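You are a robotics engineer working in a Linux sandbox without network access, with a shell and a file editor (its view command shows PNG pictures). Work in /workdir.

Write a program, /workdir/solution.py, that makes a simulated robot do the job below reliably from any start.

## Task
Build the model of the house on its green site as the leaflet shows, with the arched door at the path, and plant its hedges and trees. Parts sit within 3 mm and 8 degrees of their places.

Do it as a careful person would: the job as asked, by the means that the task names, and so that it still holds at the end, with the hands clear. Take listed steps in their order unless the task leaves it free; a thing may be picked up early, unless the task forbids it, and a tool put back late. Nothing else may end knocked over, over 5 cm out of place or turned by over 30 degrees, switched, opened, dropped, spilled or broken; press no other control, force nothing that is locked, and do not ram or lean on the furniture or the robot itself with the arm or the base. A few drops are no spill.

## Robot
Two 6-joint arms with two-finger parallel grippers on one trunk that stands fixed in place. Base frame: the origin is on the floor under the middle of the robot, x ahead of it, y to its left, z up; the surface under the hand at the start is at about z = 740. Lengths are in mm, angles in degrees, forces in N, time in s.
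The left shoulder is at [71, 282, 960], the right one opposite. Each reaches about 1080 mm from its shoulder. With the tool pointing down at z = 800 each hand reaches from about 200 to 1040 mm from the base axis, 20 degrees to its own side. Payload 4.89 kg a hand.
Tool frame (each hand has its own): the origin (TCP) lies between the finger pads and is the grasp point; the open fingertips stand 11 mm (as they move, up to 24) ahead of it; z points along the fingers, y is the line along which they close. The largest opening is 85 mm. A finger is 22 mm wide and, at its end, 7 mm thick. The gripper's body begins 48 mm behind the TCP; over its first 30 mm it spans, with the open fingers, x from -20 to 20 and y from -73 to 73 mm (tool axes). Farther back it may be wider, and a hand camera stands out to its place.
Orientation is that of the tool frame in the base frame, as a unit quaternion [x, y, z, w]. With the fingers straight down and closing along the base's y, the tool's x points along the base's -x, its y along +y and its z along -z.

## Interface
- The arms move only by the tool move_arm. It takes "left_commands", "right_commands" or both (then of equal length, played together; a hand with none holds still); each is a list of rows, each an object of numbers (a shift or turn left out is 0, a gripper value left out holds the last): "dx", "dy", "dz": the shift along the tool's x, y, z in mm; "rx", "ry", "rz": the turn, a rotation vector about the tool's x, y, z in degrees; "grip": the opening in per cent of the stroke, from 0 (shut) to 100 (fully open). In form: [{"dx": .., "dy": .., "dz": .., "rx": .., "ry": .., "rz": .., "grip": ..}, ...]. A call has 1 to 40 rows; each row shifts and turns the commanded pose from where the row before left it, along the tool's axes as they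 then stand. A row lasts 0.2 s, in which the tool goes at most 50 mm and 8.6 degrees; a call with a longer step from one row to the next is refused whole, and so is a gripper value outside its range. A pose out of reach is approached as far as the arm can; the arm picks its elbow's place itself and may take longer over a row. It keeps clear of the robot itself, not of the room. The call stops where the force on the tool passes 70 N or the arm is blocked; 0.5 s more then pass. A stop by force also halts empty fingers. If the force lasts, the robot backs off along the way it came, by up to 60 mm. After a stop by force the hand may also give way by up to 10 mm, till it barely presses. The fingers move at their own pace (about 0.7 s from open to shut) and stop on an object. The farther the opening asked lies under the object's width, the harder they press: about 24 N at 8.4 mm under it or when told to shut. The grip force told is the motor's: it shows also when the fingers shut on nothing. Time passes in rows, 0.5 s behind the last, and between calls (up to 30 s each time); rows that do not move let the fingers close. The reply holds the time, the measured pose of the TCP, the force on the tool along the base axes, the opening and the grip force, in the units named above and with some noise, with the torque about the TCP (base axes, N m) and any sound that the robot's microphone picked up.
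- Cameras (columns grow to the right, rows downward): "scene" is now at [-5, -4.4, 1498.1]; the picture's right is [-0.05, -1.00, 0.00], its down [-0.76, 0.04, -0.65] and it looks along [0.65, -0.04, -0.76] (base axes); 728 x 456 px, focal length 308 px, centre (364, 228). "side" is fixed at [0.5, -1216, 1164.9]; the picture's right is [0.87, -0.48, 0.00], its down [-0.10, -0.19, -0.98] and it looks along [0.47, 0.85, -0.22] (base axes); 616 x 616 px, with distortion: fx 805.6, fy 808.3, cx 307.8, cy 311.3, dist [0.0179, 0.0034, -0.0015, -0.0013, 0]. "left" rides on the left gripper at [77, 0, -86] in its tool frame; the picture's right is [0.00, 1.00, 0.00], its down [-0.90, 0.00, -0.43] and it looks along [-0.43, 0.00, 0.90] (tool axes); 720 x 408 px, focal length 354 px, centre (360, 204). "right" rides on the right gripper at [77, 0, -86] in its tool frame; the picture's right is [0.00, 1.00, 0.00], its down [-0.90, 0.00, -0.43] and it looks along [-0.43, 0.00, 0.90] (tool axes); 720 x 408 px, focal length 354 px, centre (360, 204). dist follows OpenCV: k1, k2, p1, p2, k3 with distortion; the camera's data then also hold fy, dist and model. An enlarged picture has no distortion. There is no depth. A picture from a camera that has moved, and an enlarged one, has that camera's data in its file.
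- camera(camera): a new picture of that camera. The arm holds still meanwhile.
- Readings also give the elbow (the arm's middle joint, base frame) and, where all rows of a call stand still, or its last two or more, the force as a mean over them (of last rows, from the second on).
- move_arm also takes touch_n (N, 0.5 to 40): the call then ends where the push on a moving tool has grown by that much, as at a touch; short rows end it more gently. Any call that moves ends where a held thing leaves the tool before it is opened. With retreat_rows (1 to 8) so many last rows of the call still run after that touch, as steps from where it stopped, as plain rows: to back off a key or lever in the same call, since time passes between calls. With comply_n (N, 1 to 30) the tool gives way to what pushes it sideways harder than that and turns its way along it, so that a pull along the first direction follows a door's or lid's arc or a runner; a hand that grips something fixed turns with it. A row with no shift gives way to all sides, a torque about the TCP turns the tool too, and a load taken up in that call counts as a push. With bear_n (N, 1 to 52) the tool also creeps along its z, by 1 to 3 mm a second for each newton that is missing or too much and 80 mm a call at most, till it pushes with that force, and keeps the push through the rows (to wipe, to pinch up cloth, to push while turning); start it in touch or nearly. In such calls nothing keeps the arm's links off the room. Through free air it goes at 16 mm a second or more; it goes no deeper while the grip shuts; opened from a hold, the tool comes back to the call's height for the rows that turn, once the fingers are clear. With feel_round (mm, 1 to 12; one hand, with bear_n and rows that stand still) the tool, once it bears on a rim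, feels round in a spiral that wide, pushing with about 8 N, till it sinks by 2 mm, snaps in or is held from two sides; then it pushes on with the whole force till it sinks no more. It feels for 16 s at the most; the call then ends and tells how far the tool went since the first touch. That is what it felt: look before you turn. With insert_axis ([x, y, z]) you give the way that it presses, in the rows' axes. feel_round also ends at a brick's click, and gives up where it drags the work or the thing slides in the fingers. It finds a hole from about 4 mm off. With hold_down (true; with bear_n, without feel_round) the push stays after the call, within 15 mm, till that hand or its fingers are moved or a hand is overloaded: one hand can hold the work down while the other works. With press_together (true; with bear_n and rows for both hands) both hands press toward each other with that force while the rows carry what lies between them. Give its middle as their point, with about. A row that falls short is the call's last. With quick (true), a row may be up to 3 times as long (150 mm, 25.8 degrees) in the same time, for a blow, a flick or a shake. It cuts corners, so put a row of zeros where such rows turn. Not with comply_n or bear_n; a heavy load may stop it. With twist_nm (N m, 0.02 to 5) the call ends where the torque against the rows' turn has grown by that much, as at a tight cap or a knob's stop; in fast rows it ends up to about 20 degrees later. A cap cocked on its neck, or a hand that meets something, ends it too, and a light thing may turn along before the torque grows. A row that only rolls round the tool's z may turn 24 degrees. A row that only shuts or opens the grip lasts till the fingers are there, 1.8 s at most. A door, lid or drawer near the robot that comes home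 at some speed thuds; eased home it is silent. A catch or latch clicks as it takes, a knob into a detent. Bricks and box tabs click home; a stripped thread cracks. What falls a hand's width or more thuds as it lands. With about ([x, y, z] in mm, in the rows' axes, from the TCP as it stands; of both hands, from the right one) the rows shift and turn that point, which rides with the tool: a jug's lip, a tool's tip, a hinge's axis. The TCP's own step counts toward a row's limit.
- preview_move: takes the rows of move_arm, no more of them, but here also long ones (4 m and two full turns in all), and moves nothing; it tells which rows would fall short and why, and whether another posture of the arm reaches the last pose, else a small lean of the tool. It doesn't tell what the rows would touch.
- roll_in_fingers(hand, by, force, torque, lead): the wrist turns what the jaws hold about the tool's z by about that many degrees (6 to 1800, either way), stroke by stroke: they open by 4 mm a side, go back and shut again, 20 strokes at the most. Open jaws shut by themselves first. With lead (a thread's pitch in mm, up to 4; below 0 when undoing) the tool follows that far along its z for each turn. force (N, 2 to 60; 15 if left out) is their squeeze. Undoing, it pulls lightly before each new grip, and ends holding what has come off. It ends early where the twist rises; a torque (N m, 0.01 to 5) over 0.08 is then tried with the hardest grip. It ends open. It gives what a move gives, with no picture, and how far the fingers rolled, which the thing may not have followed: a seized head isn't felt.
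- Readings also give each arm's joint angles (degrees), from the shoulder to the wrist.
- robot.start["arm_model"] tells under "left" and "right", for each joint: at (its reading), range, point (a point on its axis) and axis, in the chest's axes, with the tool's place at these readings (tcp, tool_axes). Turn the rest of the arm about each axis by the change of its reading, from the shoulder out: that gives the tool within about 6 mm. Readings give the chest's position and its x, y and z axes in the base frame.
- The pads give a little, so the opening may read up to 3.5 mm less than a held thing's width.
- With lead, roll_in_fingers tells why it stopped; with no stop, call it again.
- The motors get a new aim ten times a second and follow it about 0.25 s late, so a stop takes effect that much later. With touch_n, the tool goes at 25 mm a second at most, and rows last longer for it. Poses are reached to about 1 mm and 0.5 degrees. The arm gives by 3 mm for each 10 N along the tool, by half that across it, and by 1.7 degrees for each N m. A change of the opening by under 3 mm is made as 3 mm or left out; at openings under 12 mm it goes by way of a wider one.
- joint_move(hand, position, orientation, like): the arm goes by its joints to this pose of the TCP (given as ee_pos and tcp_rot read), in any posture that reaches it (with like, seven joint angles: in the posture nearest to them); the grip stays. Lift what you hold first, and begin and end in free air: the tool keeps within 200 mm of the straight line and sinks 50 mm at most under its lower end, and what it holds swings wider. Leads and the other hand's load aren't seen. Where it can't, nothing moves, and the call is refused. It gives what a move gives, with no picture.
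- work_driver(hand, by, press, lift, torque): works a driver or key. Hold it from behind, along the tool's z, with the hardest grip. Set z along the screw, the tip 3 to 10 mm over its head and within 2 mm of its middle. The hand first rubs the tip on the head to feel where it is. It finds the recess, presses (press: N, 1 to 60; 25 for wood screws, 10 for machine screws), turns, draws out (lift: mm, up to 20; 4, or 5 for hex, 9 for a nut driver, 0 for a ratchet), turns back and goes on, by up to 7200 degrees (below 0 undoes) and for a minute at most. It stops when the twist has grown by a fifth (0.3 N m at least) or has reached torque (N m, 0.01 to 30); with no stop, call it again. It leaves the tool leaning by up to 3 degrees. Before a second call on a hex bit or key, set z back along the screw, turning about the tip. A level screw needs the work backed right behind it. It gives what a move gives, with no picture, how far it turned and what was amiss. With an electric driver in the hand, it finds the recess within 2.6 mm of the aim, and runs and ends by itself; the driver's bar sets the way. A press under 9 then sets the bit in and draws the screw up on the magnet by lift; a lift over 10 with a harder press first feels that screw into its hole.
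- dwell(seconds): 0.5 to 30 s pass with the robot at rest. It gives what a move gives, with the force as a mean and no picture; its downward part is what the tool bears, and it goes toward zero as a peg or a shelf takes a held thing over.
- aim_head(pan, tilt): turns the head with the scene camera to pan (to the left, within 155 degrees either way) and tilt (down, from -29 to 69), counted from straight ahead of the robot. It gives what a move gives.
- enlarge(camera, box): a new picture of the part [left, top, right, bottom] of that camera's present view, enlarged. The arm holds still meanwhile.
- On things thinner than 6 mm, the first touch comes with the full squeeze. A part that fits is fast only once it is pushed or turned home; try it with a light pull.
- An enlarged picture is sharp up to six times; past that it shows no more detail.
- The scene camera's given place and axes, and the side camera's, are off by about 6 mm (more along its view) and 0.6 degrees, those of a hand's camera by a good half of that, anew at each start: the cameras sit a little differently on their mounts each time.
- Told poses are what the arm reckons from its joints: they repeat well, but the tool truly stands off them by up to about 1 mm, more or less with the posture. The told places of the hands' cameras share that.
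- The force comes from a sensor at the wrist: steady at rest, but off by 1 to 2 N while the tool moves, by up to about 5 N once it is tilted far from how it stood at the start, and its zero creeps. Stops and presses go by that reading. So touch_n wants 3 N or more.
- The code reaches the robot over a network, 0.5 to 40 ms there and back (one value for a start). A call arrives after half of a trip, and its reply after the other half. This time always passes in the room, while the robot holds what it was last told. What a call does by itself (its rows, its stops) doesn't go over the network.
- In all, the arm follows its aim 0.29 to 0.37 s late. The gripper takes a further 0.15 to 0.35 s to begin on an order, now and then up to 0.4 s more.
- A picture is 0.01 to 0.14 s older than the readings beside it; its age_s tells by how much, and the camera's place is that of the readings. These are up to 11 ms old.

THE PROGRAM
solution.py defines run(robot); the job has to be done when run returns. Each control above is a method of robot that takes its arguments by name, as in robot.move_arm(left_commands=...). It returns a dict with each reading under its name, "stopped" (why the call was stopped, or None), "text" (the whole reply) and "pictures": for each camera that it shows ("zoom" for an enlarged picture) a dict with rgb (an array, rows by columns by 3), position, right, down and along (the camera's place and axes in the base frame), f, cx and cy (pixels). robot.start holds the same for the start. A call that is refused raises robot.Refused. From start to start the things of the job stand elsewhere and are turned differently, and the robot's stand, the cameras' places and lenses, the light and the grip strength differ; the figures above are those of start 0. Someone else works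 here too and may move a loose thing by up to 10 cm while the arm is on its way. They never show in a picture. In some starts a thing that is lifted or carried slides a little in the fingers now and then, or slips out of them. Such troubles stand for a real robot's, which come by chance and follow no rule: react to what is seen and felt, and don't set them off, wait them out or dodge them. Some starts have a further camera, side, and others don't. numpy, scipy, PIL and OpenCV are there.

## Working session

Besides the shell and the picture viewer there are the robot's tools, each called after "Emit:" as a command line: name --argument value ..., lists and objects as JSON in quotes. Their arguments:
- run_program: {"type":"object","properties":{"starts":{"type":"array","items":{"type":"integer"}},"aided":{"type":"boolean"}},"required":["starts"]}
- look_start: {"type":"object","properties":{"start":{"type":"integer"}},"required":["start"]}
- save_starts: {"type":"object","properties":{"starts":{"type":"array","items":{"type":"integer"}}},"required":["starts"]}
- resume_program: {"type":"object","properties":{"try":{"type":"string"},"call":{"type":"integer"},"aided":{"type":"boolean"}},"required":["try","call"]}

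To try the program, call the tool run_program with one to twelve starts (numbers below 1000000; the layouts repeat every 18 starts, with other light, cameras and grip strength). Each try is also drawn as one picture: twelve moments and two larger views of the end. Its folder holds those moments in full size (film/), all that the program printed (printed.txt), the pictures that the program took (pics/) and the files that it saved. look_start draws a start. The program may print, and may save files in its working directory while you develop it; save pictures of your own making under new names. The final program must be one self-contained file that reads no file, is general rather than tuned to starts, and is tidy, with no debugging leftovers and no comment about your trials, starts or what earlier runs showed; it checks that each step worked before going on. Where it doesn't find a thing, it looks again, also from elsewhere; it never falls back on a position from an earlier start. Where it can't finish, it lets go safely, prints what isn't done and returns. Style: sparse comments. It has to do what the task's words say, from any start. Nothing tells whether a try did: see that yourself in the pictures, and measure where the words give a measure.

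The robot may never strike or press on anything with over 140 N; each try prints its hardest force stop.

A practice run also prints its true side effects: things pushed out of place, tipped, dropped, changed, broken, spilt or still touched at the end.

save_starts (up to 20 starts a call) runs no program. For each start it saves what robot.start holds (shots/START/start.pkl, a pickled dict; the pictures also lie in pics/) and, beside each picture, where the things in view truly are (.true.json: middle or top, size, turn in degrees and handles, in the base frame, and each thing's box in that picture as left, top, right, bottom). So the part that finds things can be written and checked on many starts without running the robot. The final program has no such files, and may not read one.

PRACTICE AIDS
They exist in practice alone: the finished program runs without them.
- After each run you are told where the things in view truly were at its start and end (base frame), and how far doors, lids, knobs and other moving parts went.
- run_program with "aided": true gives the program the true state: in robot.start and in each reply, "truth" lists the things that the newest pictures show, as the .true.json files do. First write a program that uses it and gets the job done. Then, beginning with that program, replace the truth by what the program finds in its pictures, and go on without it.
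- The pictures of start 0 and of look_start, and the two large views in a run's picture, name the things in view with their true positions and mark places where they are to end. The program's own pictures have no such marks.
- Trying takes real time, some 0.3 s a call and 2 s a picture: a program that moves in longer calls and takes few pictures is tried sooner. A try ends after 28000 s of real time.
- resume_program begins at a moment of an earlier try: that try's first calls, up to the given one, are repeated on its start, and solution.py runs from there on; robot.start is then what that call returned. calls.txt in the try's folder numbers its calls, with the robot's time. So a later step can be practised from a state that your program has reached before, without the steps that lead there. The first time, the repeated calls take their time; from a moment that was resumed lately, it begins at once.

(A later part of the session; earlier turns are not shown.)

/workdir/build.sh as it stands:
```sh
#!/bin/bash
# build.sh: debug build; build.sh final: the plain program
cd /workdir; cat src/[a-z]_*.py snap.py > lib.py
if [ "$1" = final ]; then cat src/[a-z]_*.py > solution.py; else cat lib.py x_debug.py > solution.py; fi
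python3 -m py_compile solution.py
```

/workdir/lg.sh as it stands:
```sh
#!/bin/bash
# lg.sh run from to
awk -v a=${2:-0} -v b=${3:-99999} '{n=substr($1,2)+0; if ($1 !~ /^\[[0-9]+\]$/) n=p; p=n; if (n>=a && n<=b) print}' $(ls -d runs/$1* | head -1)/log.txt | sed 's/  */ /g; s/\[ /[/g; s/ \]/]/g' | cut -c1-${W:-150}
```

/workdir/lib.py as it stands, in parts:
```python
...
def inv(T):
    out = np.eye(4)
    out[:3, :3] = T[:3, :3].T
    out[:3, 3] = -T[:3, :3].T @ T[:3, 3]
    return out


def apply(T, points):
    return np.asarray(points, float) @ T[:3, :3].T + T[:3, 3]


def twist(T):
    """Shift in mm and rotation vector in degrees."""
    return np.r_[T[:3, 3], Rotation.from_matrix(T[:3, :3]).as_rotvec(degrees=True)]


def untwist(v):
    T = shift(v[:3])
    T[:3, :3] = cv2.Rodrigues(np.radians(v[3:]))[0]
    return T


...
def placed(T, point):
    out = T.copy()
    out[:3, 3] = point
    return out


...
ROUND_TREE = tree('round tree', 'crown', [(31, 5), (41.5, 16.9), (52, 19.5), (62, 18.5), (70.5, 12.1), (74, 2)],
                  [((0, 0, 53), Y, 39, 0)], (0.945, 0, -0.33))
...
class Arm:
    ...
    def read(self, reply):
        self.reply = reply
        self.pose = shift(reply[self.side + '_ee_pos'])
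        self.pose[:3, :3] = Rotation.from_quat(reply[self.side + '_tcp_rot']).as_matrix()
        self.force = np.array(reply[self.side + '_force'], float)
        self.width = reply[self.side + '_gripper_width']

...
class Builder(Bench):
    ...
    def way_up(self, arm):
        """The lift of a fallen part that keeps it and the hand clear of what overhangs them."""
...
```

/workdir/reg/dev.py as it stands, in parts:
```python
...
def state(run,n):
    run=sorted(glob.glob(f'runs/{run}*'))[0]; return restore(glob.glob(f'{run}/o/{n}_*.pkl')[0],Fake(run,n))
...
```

```bash
cd /workdir && cat t32.py; cat > t33.py <<'E'
from dev import *
b=state('037_start609',688); trees=[p for p in b.parts if p.kind is ROUND_TREE]
for p in trees: print(twist(inv(b.site.T)@p.T), p in b.placed.values())
part=min(trees,key=lambda p:np.linalg.norm(apply(inv(b.site.T),p.middle)[:2]-(2,107))); part.T=b.site.T@untwist(np.array([-4.4,142.9,5.8,75.1,14.6,-0.7]))
arm=b.arms[1]; arm.read(b.robot.R[696]); arm.aim=arm.pose; arm.load=part; t=time.time(); print(b.way_up(arm), time.time()-t)
E
./build.sh && python3 t33.py; ls runs/037_start610/o/58*_step.pkl runs/037_start602/o/774* runs/037_start609/o/843*
```

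```text
from dev import *
b=state('037_start609',688); part=b.loose_parts(ROUND_TREE); part=min(part,key=lambda p:p.T[2,2]); part.T=b.site.T@untwist(np.array([-4.4,142.9,5.8,75.1,14.6,-0.7]))
arm=b.arms[1]; arm.read(b.robot.R[696]); arm.aim=arm.pose; arm.load=part
print(twist(inv(b.site.T)@arm.aim), apply(inv(b.site.T)@part.T,Z*53))
for z in (0,5,10,17,26,35,45):
    print(z,[(getattr(getattr(o,'kind',0),'name','x'),w,round(c,1)) for o in b.things(part) for w,(sh,T) in enumerate(((part.shape,part.T),(gripper(38),arm.aim))) if (c:=clearance(sh,shift(0,0,z)@T,[o],6))<6])
[ -87.38 -421.95    1.19   20.78   96.66  -36.95] False
[ -4.8  142.96   6.56  75.94  15.07  -0.48] False
[ 7.07  7.07 35.  ] 0.3604757785797119
runs/037_start602/o/774_step.pkl
runs/037_start609/o/843_survey.pkl
runs/037_start610/o/580_step.pkl
```

```bash
cd /workdir && cat > resume.txt <<'E'
/workdir/runs/037_start610/o/580_step.pkl 1117.6
/workdir/runs/037_start602/o/774_step.pkl 2482.3
/workdir/runs/037_start609/o/843_survey.pkl 1720.8
E
rm -f stop.txt drop.txt; ./build.sh; grep -n "STEP" runs/037_start610/log.txt | tail -4; grep -n "STEP" runs/037_start602/log.txt | tail -3
```

```text
791:[866] STEP 14 chimney
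810:[888] STEP 14 chimney
829:[910] STEP 14 chimney
848:[932] STEP 14 chimney
684:[796] STEP 10 long slatted wall
703:[818] STEP 10 long slatted wall
722:[840] STEP 10 long slatted wall
```

Emit:
resume_program --try "037_start609" --call 843

```text
start 609: the program ran to its end; ended at 1888 s after 104 calls; force stops 0; side effects: none; picture: runs/038_start609/film.png
truly, at the start (base frame, mm): arched wall middle [763.0, 192.0, 788.0], turned -90.0 degrees; stone wall middle [720.0, 192.0, 788.0], turned -90.0 degrees; long slatted wall middle [677.0, 192.0, 782.0], turned -90.0 degrees; long slatted wall middle [634.0, 192.0, 782.0], turned -90.0 degrees; short white wall middle [763.0, 334.0, 788.0], turned -90.0 degrees; tall glazed wall middle [720.0, 334.0, 788.0], turned -90.0 degrees; short slatted wall middle [677.0, 334.0, 782.0], turned -90.0 degrees; low glazed wall middle [634.0, 334.0, 782.0], turned -90.0 degrees; partition middle [591.0, 334.0, 784.0], turned -90.0 degrees; staircase middle [473.0, 364.0, 779.0], turned -166.0 degrees; porch column middle [515.0, 356.0, 790.0], turned -90.0 degrees; porch column middle [515.0, 304.0, 790.0], turned -90.0 degrees; canopy floor middle [703.0, -322.0, 777.0], turned -90.0 degrees; flat roof middle [530.0, -322.0, 768.0], turned -90.0 degrees; chimney middle [580.0, 247.0, 774.0], turned 50.0 degrees; hedge middle [496.0, 58.0, 764.0], turned -111.0 degrees
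truly, at the end (base frame, mm): arched wall middle [649.0, -50.0, 799.0], turned -90.0 degrees; stone wall middle [751.0, -50.0, 799.0], turned -90.0 degrees; long slatted wall middle [751.0, -50.0, 862.0], turned -90.0 degrees; long slatted wall middle [649.0, -50.0, 862.0], turned 90.0 degrees; short white wall middle [700.0, 17.0, 799.0], turned -180.0 degrees; tall glazed wall middle [700.0, -117.0, 799.0], turned 0.0 degrees; short slatted wall middle [700.0, 17.0, 862.0], turned 0.0 degrees; low glazed wall middle [700.0, -117.0, 862.0], turned -180.0 degrees; partition middle [700.0, -68.0, 795.0], turned 0.0 degrees; staircase middle [700.0, -12.0, 795.0], turned -90.0 degrees; porch column middle [616.0, 10.0, 797.0], turned -90.0 degrees; porch column middle [616.0, -110.0, 797.0], turned -90.0 degrees; canopy floor middle [682.0, -50.0, 852.0], turned -90.0 degrees; flat roof middle [700.0, -50.0, 900.0], turned -90.0 degrees; chimney middle [727.0, -5.0, 913.0], turned -180.0 degrees; hedge middle [573.0, 25.0, 780.0], turned -90.0 degrees
last look: the roof has been shifted
131s real, cpu 54, 947 calls, placed 20
```

```bash
cd /workdir; W=170 ./lg.sh 038_start609 | grep -v "  send\|  grip" | head -50; echo 14 > stop.txt
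```

```text
[844] send r 11 20 miss [0. -0.6 -0.8] [0.1 -0. -0.1] F [0.1 1.1 0.2] T [-16 1 -1] w 23.6 
[845] send r 24 miss [0. -0.9 -1.] [0.1 -0.1 0.1] F [0.3 0.5 -0.4] T [-11 7 0] w 23.6 
[846] grip 85 85.2 [0.4 0.7 -0.1] 
[849] SURVEY 2s missing []
[852] measure 0.95/0.90 3 [0.4 -4.3 110. -0. 0. 0.1] [-0.1 -0.2 52.6 -0. 0.1 0.1] 
[855] SURVEY 2s missing []
[855] STEP 13 roof
[858] measure 0.95/0.90 3 [0.4 -4.3 110. -0. 0. 0.1] [-0.1 -0.2 52.6 -0. 0.1 0.1] 
[858] plan 1s left 9.2 [0. 0. 19.] w18 stance 0.1 t1 o28
[859] send l 12 miss [1.5 0.7 0.] [-0.3 0.2 0.3] F [-0.6 1.4 -1.5] T [-18 -9 2] w 85.2 
[862] inspect 2s [28.1 41.8 117. 0.1 1. 0.4] 
[862] plan 0s left 8.8 [0. 0. 19.] w18 stance -0.3 t1 o28
[863] grip 28 28.0 [-0.8 1. -0.7] 
[864] send l 3 miss [-0.5 0.2 0.2] [0.1 -0.1 -0.1] F [-0.5 2. -0.4] T [-27 -5 -1] w 28.0 
[865] send l 16 6 miss [0.4 -0.2 -0.8] [0.1 -0.1 -0.1] F [-0.7 1.3 -0.5] T [-17 -9 3] w 28.0 
[866] send l 1 miss [0.4 -0.2 -0.7] [0.1 -0.1 -0.1] F [-0.5 1.2 -0.7] T [-16 -5 4] w 28.0 
[867] grip 0 18.0 [-0.2 1.5 -0.2] 
[868] send l 7 miss [-0.1 -0. -0.4] [0.1 -0.1 -0.1] F [-0.8 1.2 -1.6] T [-15 -10 -1] w 18.0 
[869] send l 18 miss [-0.1 -0.2 -0.8] [0.2 0. 0.1] F [0. 0. -0.3] T [1 1 0] w 18.0 
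[870] send l 29 4 miss [0.2 -0.1 54.8] [0. 0. 0.] F [-0.1 0.7 0.7] T [-11 -3 1] w 18.0 STOP the force on the tool changed by as much as was asked; the 
[871] grip 34 33.6 [-0.4 0.9 -0.4] 
[872] send l 8 miss [-0.6 0.4 -0.1] [0. 0. 0.] F [-0.1 1.3 -1.5] T [-18 -1 -1] w 33.6 
[872] PUT DOWN
[873] send l 10 miss [-0.9 0.3 -0.3] [-0.1 0. 0.1] F [2.4 1. -1.4] T [-23 25 -22] w 33.6 
[874] grip 85 85.2 [2.3 1.2 -1.2] 
[878] send l 14 miss [0.1 -0.1 -0.4] [0. 0.1 0.1] F [-0.8 1.6 -0.1] T [-21 -9 10] w 85.2 
[880] send l 15 miss [-0.1 0.4 0.2] [0. -0.2 0.] F [0.1 0.6 -0.4] T [-8 0 1] w 85.2 
[882] send l 6 miss [0.7 0. -0.4] [0. -0. -0.4] F [1.7 0.7 -1.] T [-18 17 -16] w 85.2 
[882] HUNT 10s chimney missing 0 (array([-100.3, 179.9, 0.2]), 0, '')
[885] measure 0.89/0.72 3 [50.7 -0.2 60.5 0.5 0.9 89.9] [-0.1 -0.2 52.4 0. 0. 0.1] 
[885] askew 9 0.9
[885] measure 0.96/0.30 3 [-50.8 -0.1 60.4 -0.5 -0.2 90.1] [-0.1 -0.2 52.4 0. 0. 0.1] 
[885] askew 10 0.4
[885] measure 0.93/0.68 3 [-0.4 -67.4 60.6 2.5 0.3 0.2] [-0.1 -0.2 52.4 0. 0. 0.1] 
[885] askew 11 2.5
[885] measure 0.90/0.70 3 [-0.4 66.8 59.9 0.1 0.1 -0.5] [-0.1 -0.2 52.4 0. 0. 0.1] 
[885] askew 12 0.1
[885] plan 1s right 12.5 [0. 0. 17.] w28 stance 0.1 t0 o38
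[886] send r 12 miss [-0.9 0.9 -0.7] [0. -0.2 -0.2] F [-0.2 0.6 0.1] T [-10 -4 0] w 85.2 
[889] inspect 2s [1.4 -4.2 109.9 -0.1 -0. -0.] 
[889] plan 0s right 12.1 [0. 0. 17.] w28 stance -0.3 t0 o38
[890] grip 38 37.6 [-0.2 0.5 0.4] 
[891] send r 3 miss [0.3 -0.3 0.7] [0.1 -0.1 0.1] F [0.8 1.3 -0.2] T [-20 11 -2] w 37.6 
[892] send r 16 6 miss [0.4 -0.3 -0.5] [0.1 0.4 0.1] F [-0.5 0.6 0.] T [-9 -8 1] w 37.6 
[893] send r 1 miss [0.4 -0.3 -0.4] [0.1 0.4 0.1] F [-0.6 0.5 0.2] T [-8 -9 0] w 37.6 
[894] grip 0 28.0 [-0.4 0.9 0.2] 
[895] send r 7 miss [0.3 -0.6 -0.7] [0.1 0.4 0.1] F [0.3 0.5 -1.5] T [-9 4 -2] w 28.0 
[896] send r 3 miss [0.8 -0.3 -0.5] [-0. 0.3 -0.] F [0. 0.5 0.3] T [-8 -1 1] w 28.0 
[899] measure 0.95/0.79 3 [0.3 -0.1 141.4 -0. -0. -0.] [0. -0.2 52.7 -0. 0. 0.1] 
[899] in hand [-0.5 0.4 -0.5 0.3 0. 0.1] 
```

Emit:
resume_program --try "037_start610" --call 580

```text
start 610: the program ran to its end; ended at 1340 s after 96 calls; force stops 0; side effects: none; picture: runs/039_start610/film.png
truly, at the start (base frame, mm): arched wall middle [763.0, 192.0, 788.0], turned -90.0 degrees; stone wall middle [720.0, 192.0, 788.0], turned -90.0 degrees; long slatted wall middle [677.0, 192.0, 782.0], turned -90.0 degrees; long slatted wall middle [634.0, 192.0, 782.0], turned -90.0 degrees; short white wall middle [763.0, 334.0, 788.0], turned -90.0 degrees; tall glazed wall middle [720.0, 334.0, 788.0], turned -90.0 degrees; short slatted wall middle [677.0, 334.0, 782.0], turned -90.0 degrees; low glazed wall middle [634.0, 334.0, 782.0], turned -90.0 degrees; partition middle [591.0, 334.0, 784.0], turned -90.0 degrees; staircase middle [509.0, 173.0, 779.0], turned 115.0 degrees; porch column middle [515.0, 356.0, 790.0], turned -90.0 degrees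; porch column middle [515.0, 304.0, 790.0], turned -90.0 degrees; canopy floor middle [694.0, -317.0, 777.0], turned 11.0 degrees; flat roof middle [530.0, -322.0, 768.0], turned -90.0 degrees; chimney middle [568.0, 258.0, 774.0], turned 139.0 degrees; hedge middle [473.0, 98.0, 764.0], turned -62.0 degrees
truly, at the end (base frame, mm): arched wall middle [649.0, -50.0, 799.0], turned -90.0 degrees; stone wall middle [751.0, -50.0, 799.0], turned 90.0 degrees; long slatted wall middle [751.0, -51.0, 862.0], turned -90.0 degrees; long slatted wall middle [649.0, -51.0, 862.0], turned -90.0 degrees; short white wall middle [700.0, 17.0, 799.0], turned 0.0 degrees; tall glazed wall middle [700.0, -117.0, 799.0], turned 0.0 degrees; short slatted wall middle [700.0, 16.0, 862.0], turned 180.0 degrees; low glazed wall middle [700.0, -118.0, 862.0], turned 0.0 degrees; partition middle [700.0, -68.0, 795.0], turned 0.0 degrees; staircase middle [700.0, -12.0, 795.0], turned -90.0 degrees; porch column middle [616.0, 10.0, 797.0], turned -42.0 degrees; porch column middle [616.0, -110.0, 797.0], turned -90.0 degrees; canopy floor middle [682.0, -51.0, 852.0], turned -90.0 degrees; flat roof middle [700.0, -51.0, 900.0], turned -90.0 degrees; chimney middle [728.0, -5.0, 913.0], turned 89.0 degrees; hedge middle [473.0, 98.0, 764.0], turned -62.0 degrees
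chimney: there is no room to grip it
chimney: there is no room to grip it
chimney: there is no room to grip it
Traceback (most recent call last):
  File "solution.py", line 2527, in run
    B = restore(name, Tap(robot)); B.assemble()
                                   ~~~~~~~~~~^^
  File "solution.py", line 2339, in assemble
    self.carry_out(number)
    ~~~~~~~~~~~~~~^^^^^^^^
  File "solution.py", line 2492, in co
    if os.path.exists('/workdir/stop.txt') and number >= int(open('/workdir/stop.txt').read()): log('DONE', number); raise SystemError
                                                                                                                     ^^^^^^^^^^^^^^^^^
SystemError

186s real, cpu 87, 676 calls, placed 15
```

```bash
cd /workdir; W=170 ./lg.sh 039_start610 | grep -v "  send\|  grip" | head -40; echo 10 > stop.txt
```

```text
[580] STEP 14 chimney
[583] measure 0.95/0.91 3 [-0.1 -0.4 110.1 0. -0. 0.] [-0.1 -0.5 52.7 -0. 0. 0.] 
[583] plan 3s None
[583] STAND UP False [56.2 148.6 -13.5 -13. -88.5 -12.6]
[583] WAY OUT 4s [-126. 0.] [-78. 0.] [-48. 0.] [-30. 0.]
[584] grip 0 0.0 [-0.2 0.4 0.6] 
[585] send l 13 miss [-0.3 -0.4 0.3] [-0.3 0.1 -0.] F [-0.3 -0.1 0.3] T [3 -2 1] w 0.0 
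[586] send l 11 4 miss [-0.2 -0.9 7.3] [0.1 0.1 -0.] F [0. -0.2 1.2] T [2 3 0] w 0.0 STOP the force on the tool changed by as much as was asked; the 
[588] send l 48 miss [1. 0.6 -4.3] [0.1 -0. -0.] F [0. -0.4 0.3] T [4 2 -1] w 0.0 
[589] send l 6 miss [0.1 0. -0.4] [-0.1 0. 0.] F [0.1 -0.4 -0.1] T [7 3 -2] w 0.0 
[589] TROUBLE there is no room to grip it
[590] send l 11 20 miss [-0.1 0.2 -0.5] [-0. 0. 0.] F [-0.3 -0.1 0.] T [2 -2 0] w 0.0 
[591] send l 13 miss [-0.4 0.6 -1.3] [0.1 -0.1 0.1] F [-0.5 0.4 0.2] T [-2 -1 7] w 0.0 
[592] grip 85 85.3 [-0.5 0.4 0.4] 
[596] send l 14 miss [-0.1 -0.4 -0.3] [-0.1 -0. 0.1] F [0.3 -0.5 -0.7] T [3 6 -5] w 85.3 
[598] send l 15 miss [0.1 -0.1 0.2] [-0.2 -0. -0.] F [0.1 -0.6 0.1] T [8 2 3] w 85.3 
[600] send l 6 miss [-0.1 0.1 0.3] [-0. 0.1 0.] F [-0.3 0.5 0.5] T [-1 4 7] w 85.3 
[600] HUNT 10s chimney missing 0 (array([-54.9, 157.6, -12.9]), 90, '')
[603] SURVEY 2s missing []
[603] STEP 14 chimney
[606] measure 0.95/0.91 3 [-0.1 -0.4 110.1 0. -0. 0.] [-0.1 -0.5 52.7 -0. 0. 0.] 
[606] plan 3s None
[606] STAND UP False [-33. 155.8 -12.9 -3.9 -89.8 -3.5]
[606] WAY OUT 7s [-126. 0.] [126. 0.] [78. 0.] [-78. 0.]
[607] grip 0 0.0 [-0.1 0.4 0.5] 
[608] send l 13 miss [0.1 -0.1 -0.6] [0.1 0. 0.] F [-0.1 -0.2 0.4] T [3 -1 0] w 0.0 
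[609] send l 11 4 miss [0.1 0.1 6.9] [0.1 0. 0.] F [0. -0.4 1.7] T [7 1 -1] w 0.0 STOP the force on the tool changed by as much as was asked; the 
[610] send l 48 miss [20.7 0.4 -17.7] [-0. -0.2 -0.] F [3.8 -0.5 4.6] T [8 1 0] w 0.0 STOP None[19.5 30.4 111.7 142.2 90.1 19.5]
[611] send l 6 miss [-2.5 0.1 -3.] [-0. 0. -0.] F [-0.1 -0.4 -0.5] T [7 0 0] w 0.0 
[611] TROUBLE there is no room to grip it
[612] send l 11 20 miss [-2.3 0.1 -2.6] [-0. 0. -0.] F [-0.1 -0.5 -0.4] T [7 0 -2] w 0.0 
[613] send l 13 miss [-1.2 1.3 -3.6] [0.1 0.2 -0.1] F [-0.1 -0.1 0.2] T [6 4 5] w 0.0 
[614] grip 85 85.3 [-0.4 0.1 0.2] 
[618] send l 14 miss [-0.6 -0.9 0.] [-0.2 -0. 0.] F [0.3 -0.2 -0.8] T [3 7 -4] w 85.3 
[620] send l 15 miss [0.2 0.5 -0.2] [-0.1 0.3 -0.1] F [0. -0.5 0.1] T [8 1 1] w 85.3 
[622] send l 6 miss [0.1 -0.2 0.2] [-0.1 -0.1 -0.1] F [-0.5 0.1 0.4] T [4 4 7] w 85.3 
[622] HUNT 13s chimney missing 0 (array([-106.3, 156.9, -12.9]), 90, '')
[625] SURVEY 2s missing []
[625] STEP 14 chimney
[628] measure 0.95/0.91 3 [-0.1 -0.4 110.1 0. -0. 0.] [-0.1 -0.5 52.8 -0. 0. 0.] 
```

Emit:
resume_program --try "037_start602" --call 774

```text
start 602: the program ran to its end; ended at 2542 s after 31 calls; force stops 0; side effects: none; picture: runs/040_start602/film.png
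truly, at the start (base frame, mm): arched wall middle [763.0, 292.0, 788.0], turned -90.0 degrees; stone wall middle [720.0, 292.0, 788.0], turned -90.0 degrees; long slatted wall middle [677.0, 292.0, 782.0], turned -90.0 degrees; long slatted wall middle [634.0, 292.0, 782.0], turned -90.0 degrees; short white wall middle [763.0, 434.0, 788.0], turned -90.0 degrees; tall glazed wall middle [720.0, 434.0, 788.0], turned -90.0 degrees; short slatted wall middle [677.0, 434.0, 782.0], turned -90.0 degrees; low glazed wall middle [634.0, 434.0, 782.0], turned -90.0 degrees; partition middle [591.0, 434.0, 784.0], turned -90.0 degrees; staircase middle [462.0, 331.0, 779.0], turned 176.0 degrees; porch column middle [515.0, 456.0, 790.0], turned -90.0 degrees; porch column middle [515.0, 404.0, 790.0], turned -90.0 degrees; canopy floor middle [687.0, -246.0, 777.0], turned -174.0 degrees; flat roof middle [530.0, -222.0, 768.0], turned -90.0 degrees; chimney middle [557.0, 367.0, 774.0], turned -85.0 degrees; hedge middle [488.0, 133.0, 764.0], turned -108.0 degrees
truly, at the end (base frame, mm): arched wall middle [649.0, 50.0, 799.0], turned -90.0 degrees; stone wall middle [751.0, 50.0, 799.0], turned -90.0 degrees; long slatted wall middle [649.0, 50.0, 862.0], turned -90.0 degrees; long slatted wall middle [751.0, 50.0, 862.0], turned 90.0 degrees; short white wall middle [700.0, 117.0, 799.0], turned 180.0 degrees; tall glazed wall middle [700.0, -17.0, 799.0], turned 180.0 degrees; short slatted wall middle [677.0, 434.0, 782.0], turned -90.0 degrees; low glazed wall middle [634.0, 434.0, 782.0], turned -90.0 degrees; partition middle [700.0, 32.0, 795.0], turned 0.0 degrees; staircase middle [700.0, 88.0, 795.0], turned -90.0 degrees; porch column middle [616.0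, 110.0, 797.0], turned -90.0 degrees; porch column middle [616.0, -10.0, 797.0], turned -90.0 degrees; canopy floor middle [682.0, 50.0, 852.0], turned -90.0 degrees; flat roof middle [530.0, -222.0, 768.0], turned -90.0 degrees; chimney middle [557.0, 367.0, 774.0], turned -85.0 degrees; hedge middle [488.0, 133.0, 764.0], turned -108.0 degrees
Traceback (most recent call last):
  File "solution.py", line 2527, in run
    B = restore(name, Tap(robot)); B.assemble()
                                   ~~~~~~~~~~^^
  File "solution.py", line 2339, in assemble
    self.carry_out(number)
    ~~~~~~~~~~~~~~^^^^^^^^
  File "solution.py", line 2492, in co
    if os.path.exists('/workdir/stop.txt') and number >= int(open('/workdir/stop.txt').read()): log('DONE', number); raise SystemError
                                                                                                                     ^^^^^^^^^^^^^^^^^
SystemError

54s real, cpu 22, 805 calls, placed 11
```

```bash
cd /workdir && rm -f resume.txt stop.txt drop.txt; rm -rf src_v5; cp -r src src_v5; ./build.sh final; wc -l solution.py; head -30 solution.py; grep -n "open(\|pickle\|truth\|print(\|imwrite\|os\.\|time\." solution.py; python3 - <<'E'
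import random
print([n%18 for n in (532116, 618449, 466764, 517690, 461821, 369736, 578830, 795781, 892118, 955159, 514539, 405606)])
import ast,re,collections
s=open('solution.py').read(); t=ast.parse(s)
names=collections.Counter(re.findall(r'[A-Za-z_]\w*',s))
for n in ast.walk(t):
    if isinstance(n,(ast.FunctionDef,ast.ClassDef)) and names[n.name]<2: print('unused',n.name)
    if isinstance(n,ast.Assign):
        for x in ast.walk(n.targets[0]):
            if isinstance(x,ast.Name) and names[x.id]<2: print('unused var',x.id)
    if isinstance(n,(ast.Import,ast.ImportFrom)):
        for a in n.names:
            if names[(a.asname or a.name).split('.')[0]]<2: print('unused import',a.name)
E
df -h /workdir | tail -1
```

```text
2367 solution.py
"""Builds the house model: finds each part by fitting its 3D shape to pictures, then sets it in by sight and touch."""
import copy
import itertools
from collections import Counter, namedtuple
from contextlib import suppress
from functools import cached_property, lru_cache

import cv2
import numpy as np
from scipy.spatial import ConvexHull, cKDTree
from scipy.spatial.transform import Rotation

X, Y, Z = np.eye(3)


# ---------------------------------------------------------------- poses

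def unit(v):
    v = np.asarray(v, float)
    return v / np.maximum(np.linalg.norm(v, axis=-1, keepdims=True), 1e-12)


def shift(*v):
    T = np.eye(4)
    T[:3, 3] = v[0] if len(v) == 1 else v
    return T


def turn(axis, degrees):
    T = np.eye(4)
2346:                print('last look:' if number is None else LEAFLET[number][0].name + ':', trouble)
2361:        print('Stopped:', trouble)
2367:    print('Not in place: ' + ', '.join(left) if left else 'The house is built and planted.')
[0, 5, 6, 10, 13, 16, 4, 1, 2, 7, 9, 12]
/dev/vda        252G   18G   65G  22% /
```

```bash
cd /workdir && python3 - <<'E'
import random
r=random.SystemRandom(); print([r.randrange(12000,55000)*18+k for k in (3,8,11,14,15,17,0,2,5,7,10,13)])
E
```

```text
[261075, 910520, 236999, 906782, 223377, 855305, 620424, 415010, 777371, 438217, 930178, 310405]
```

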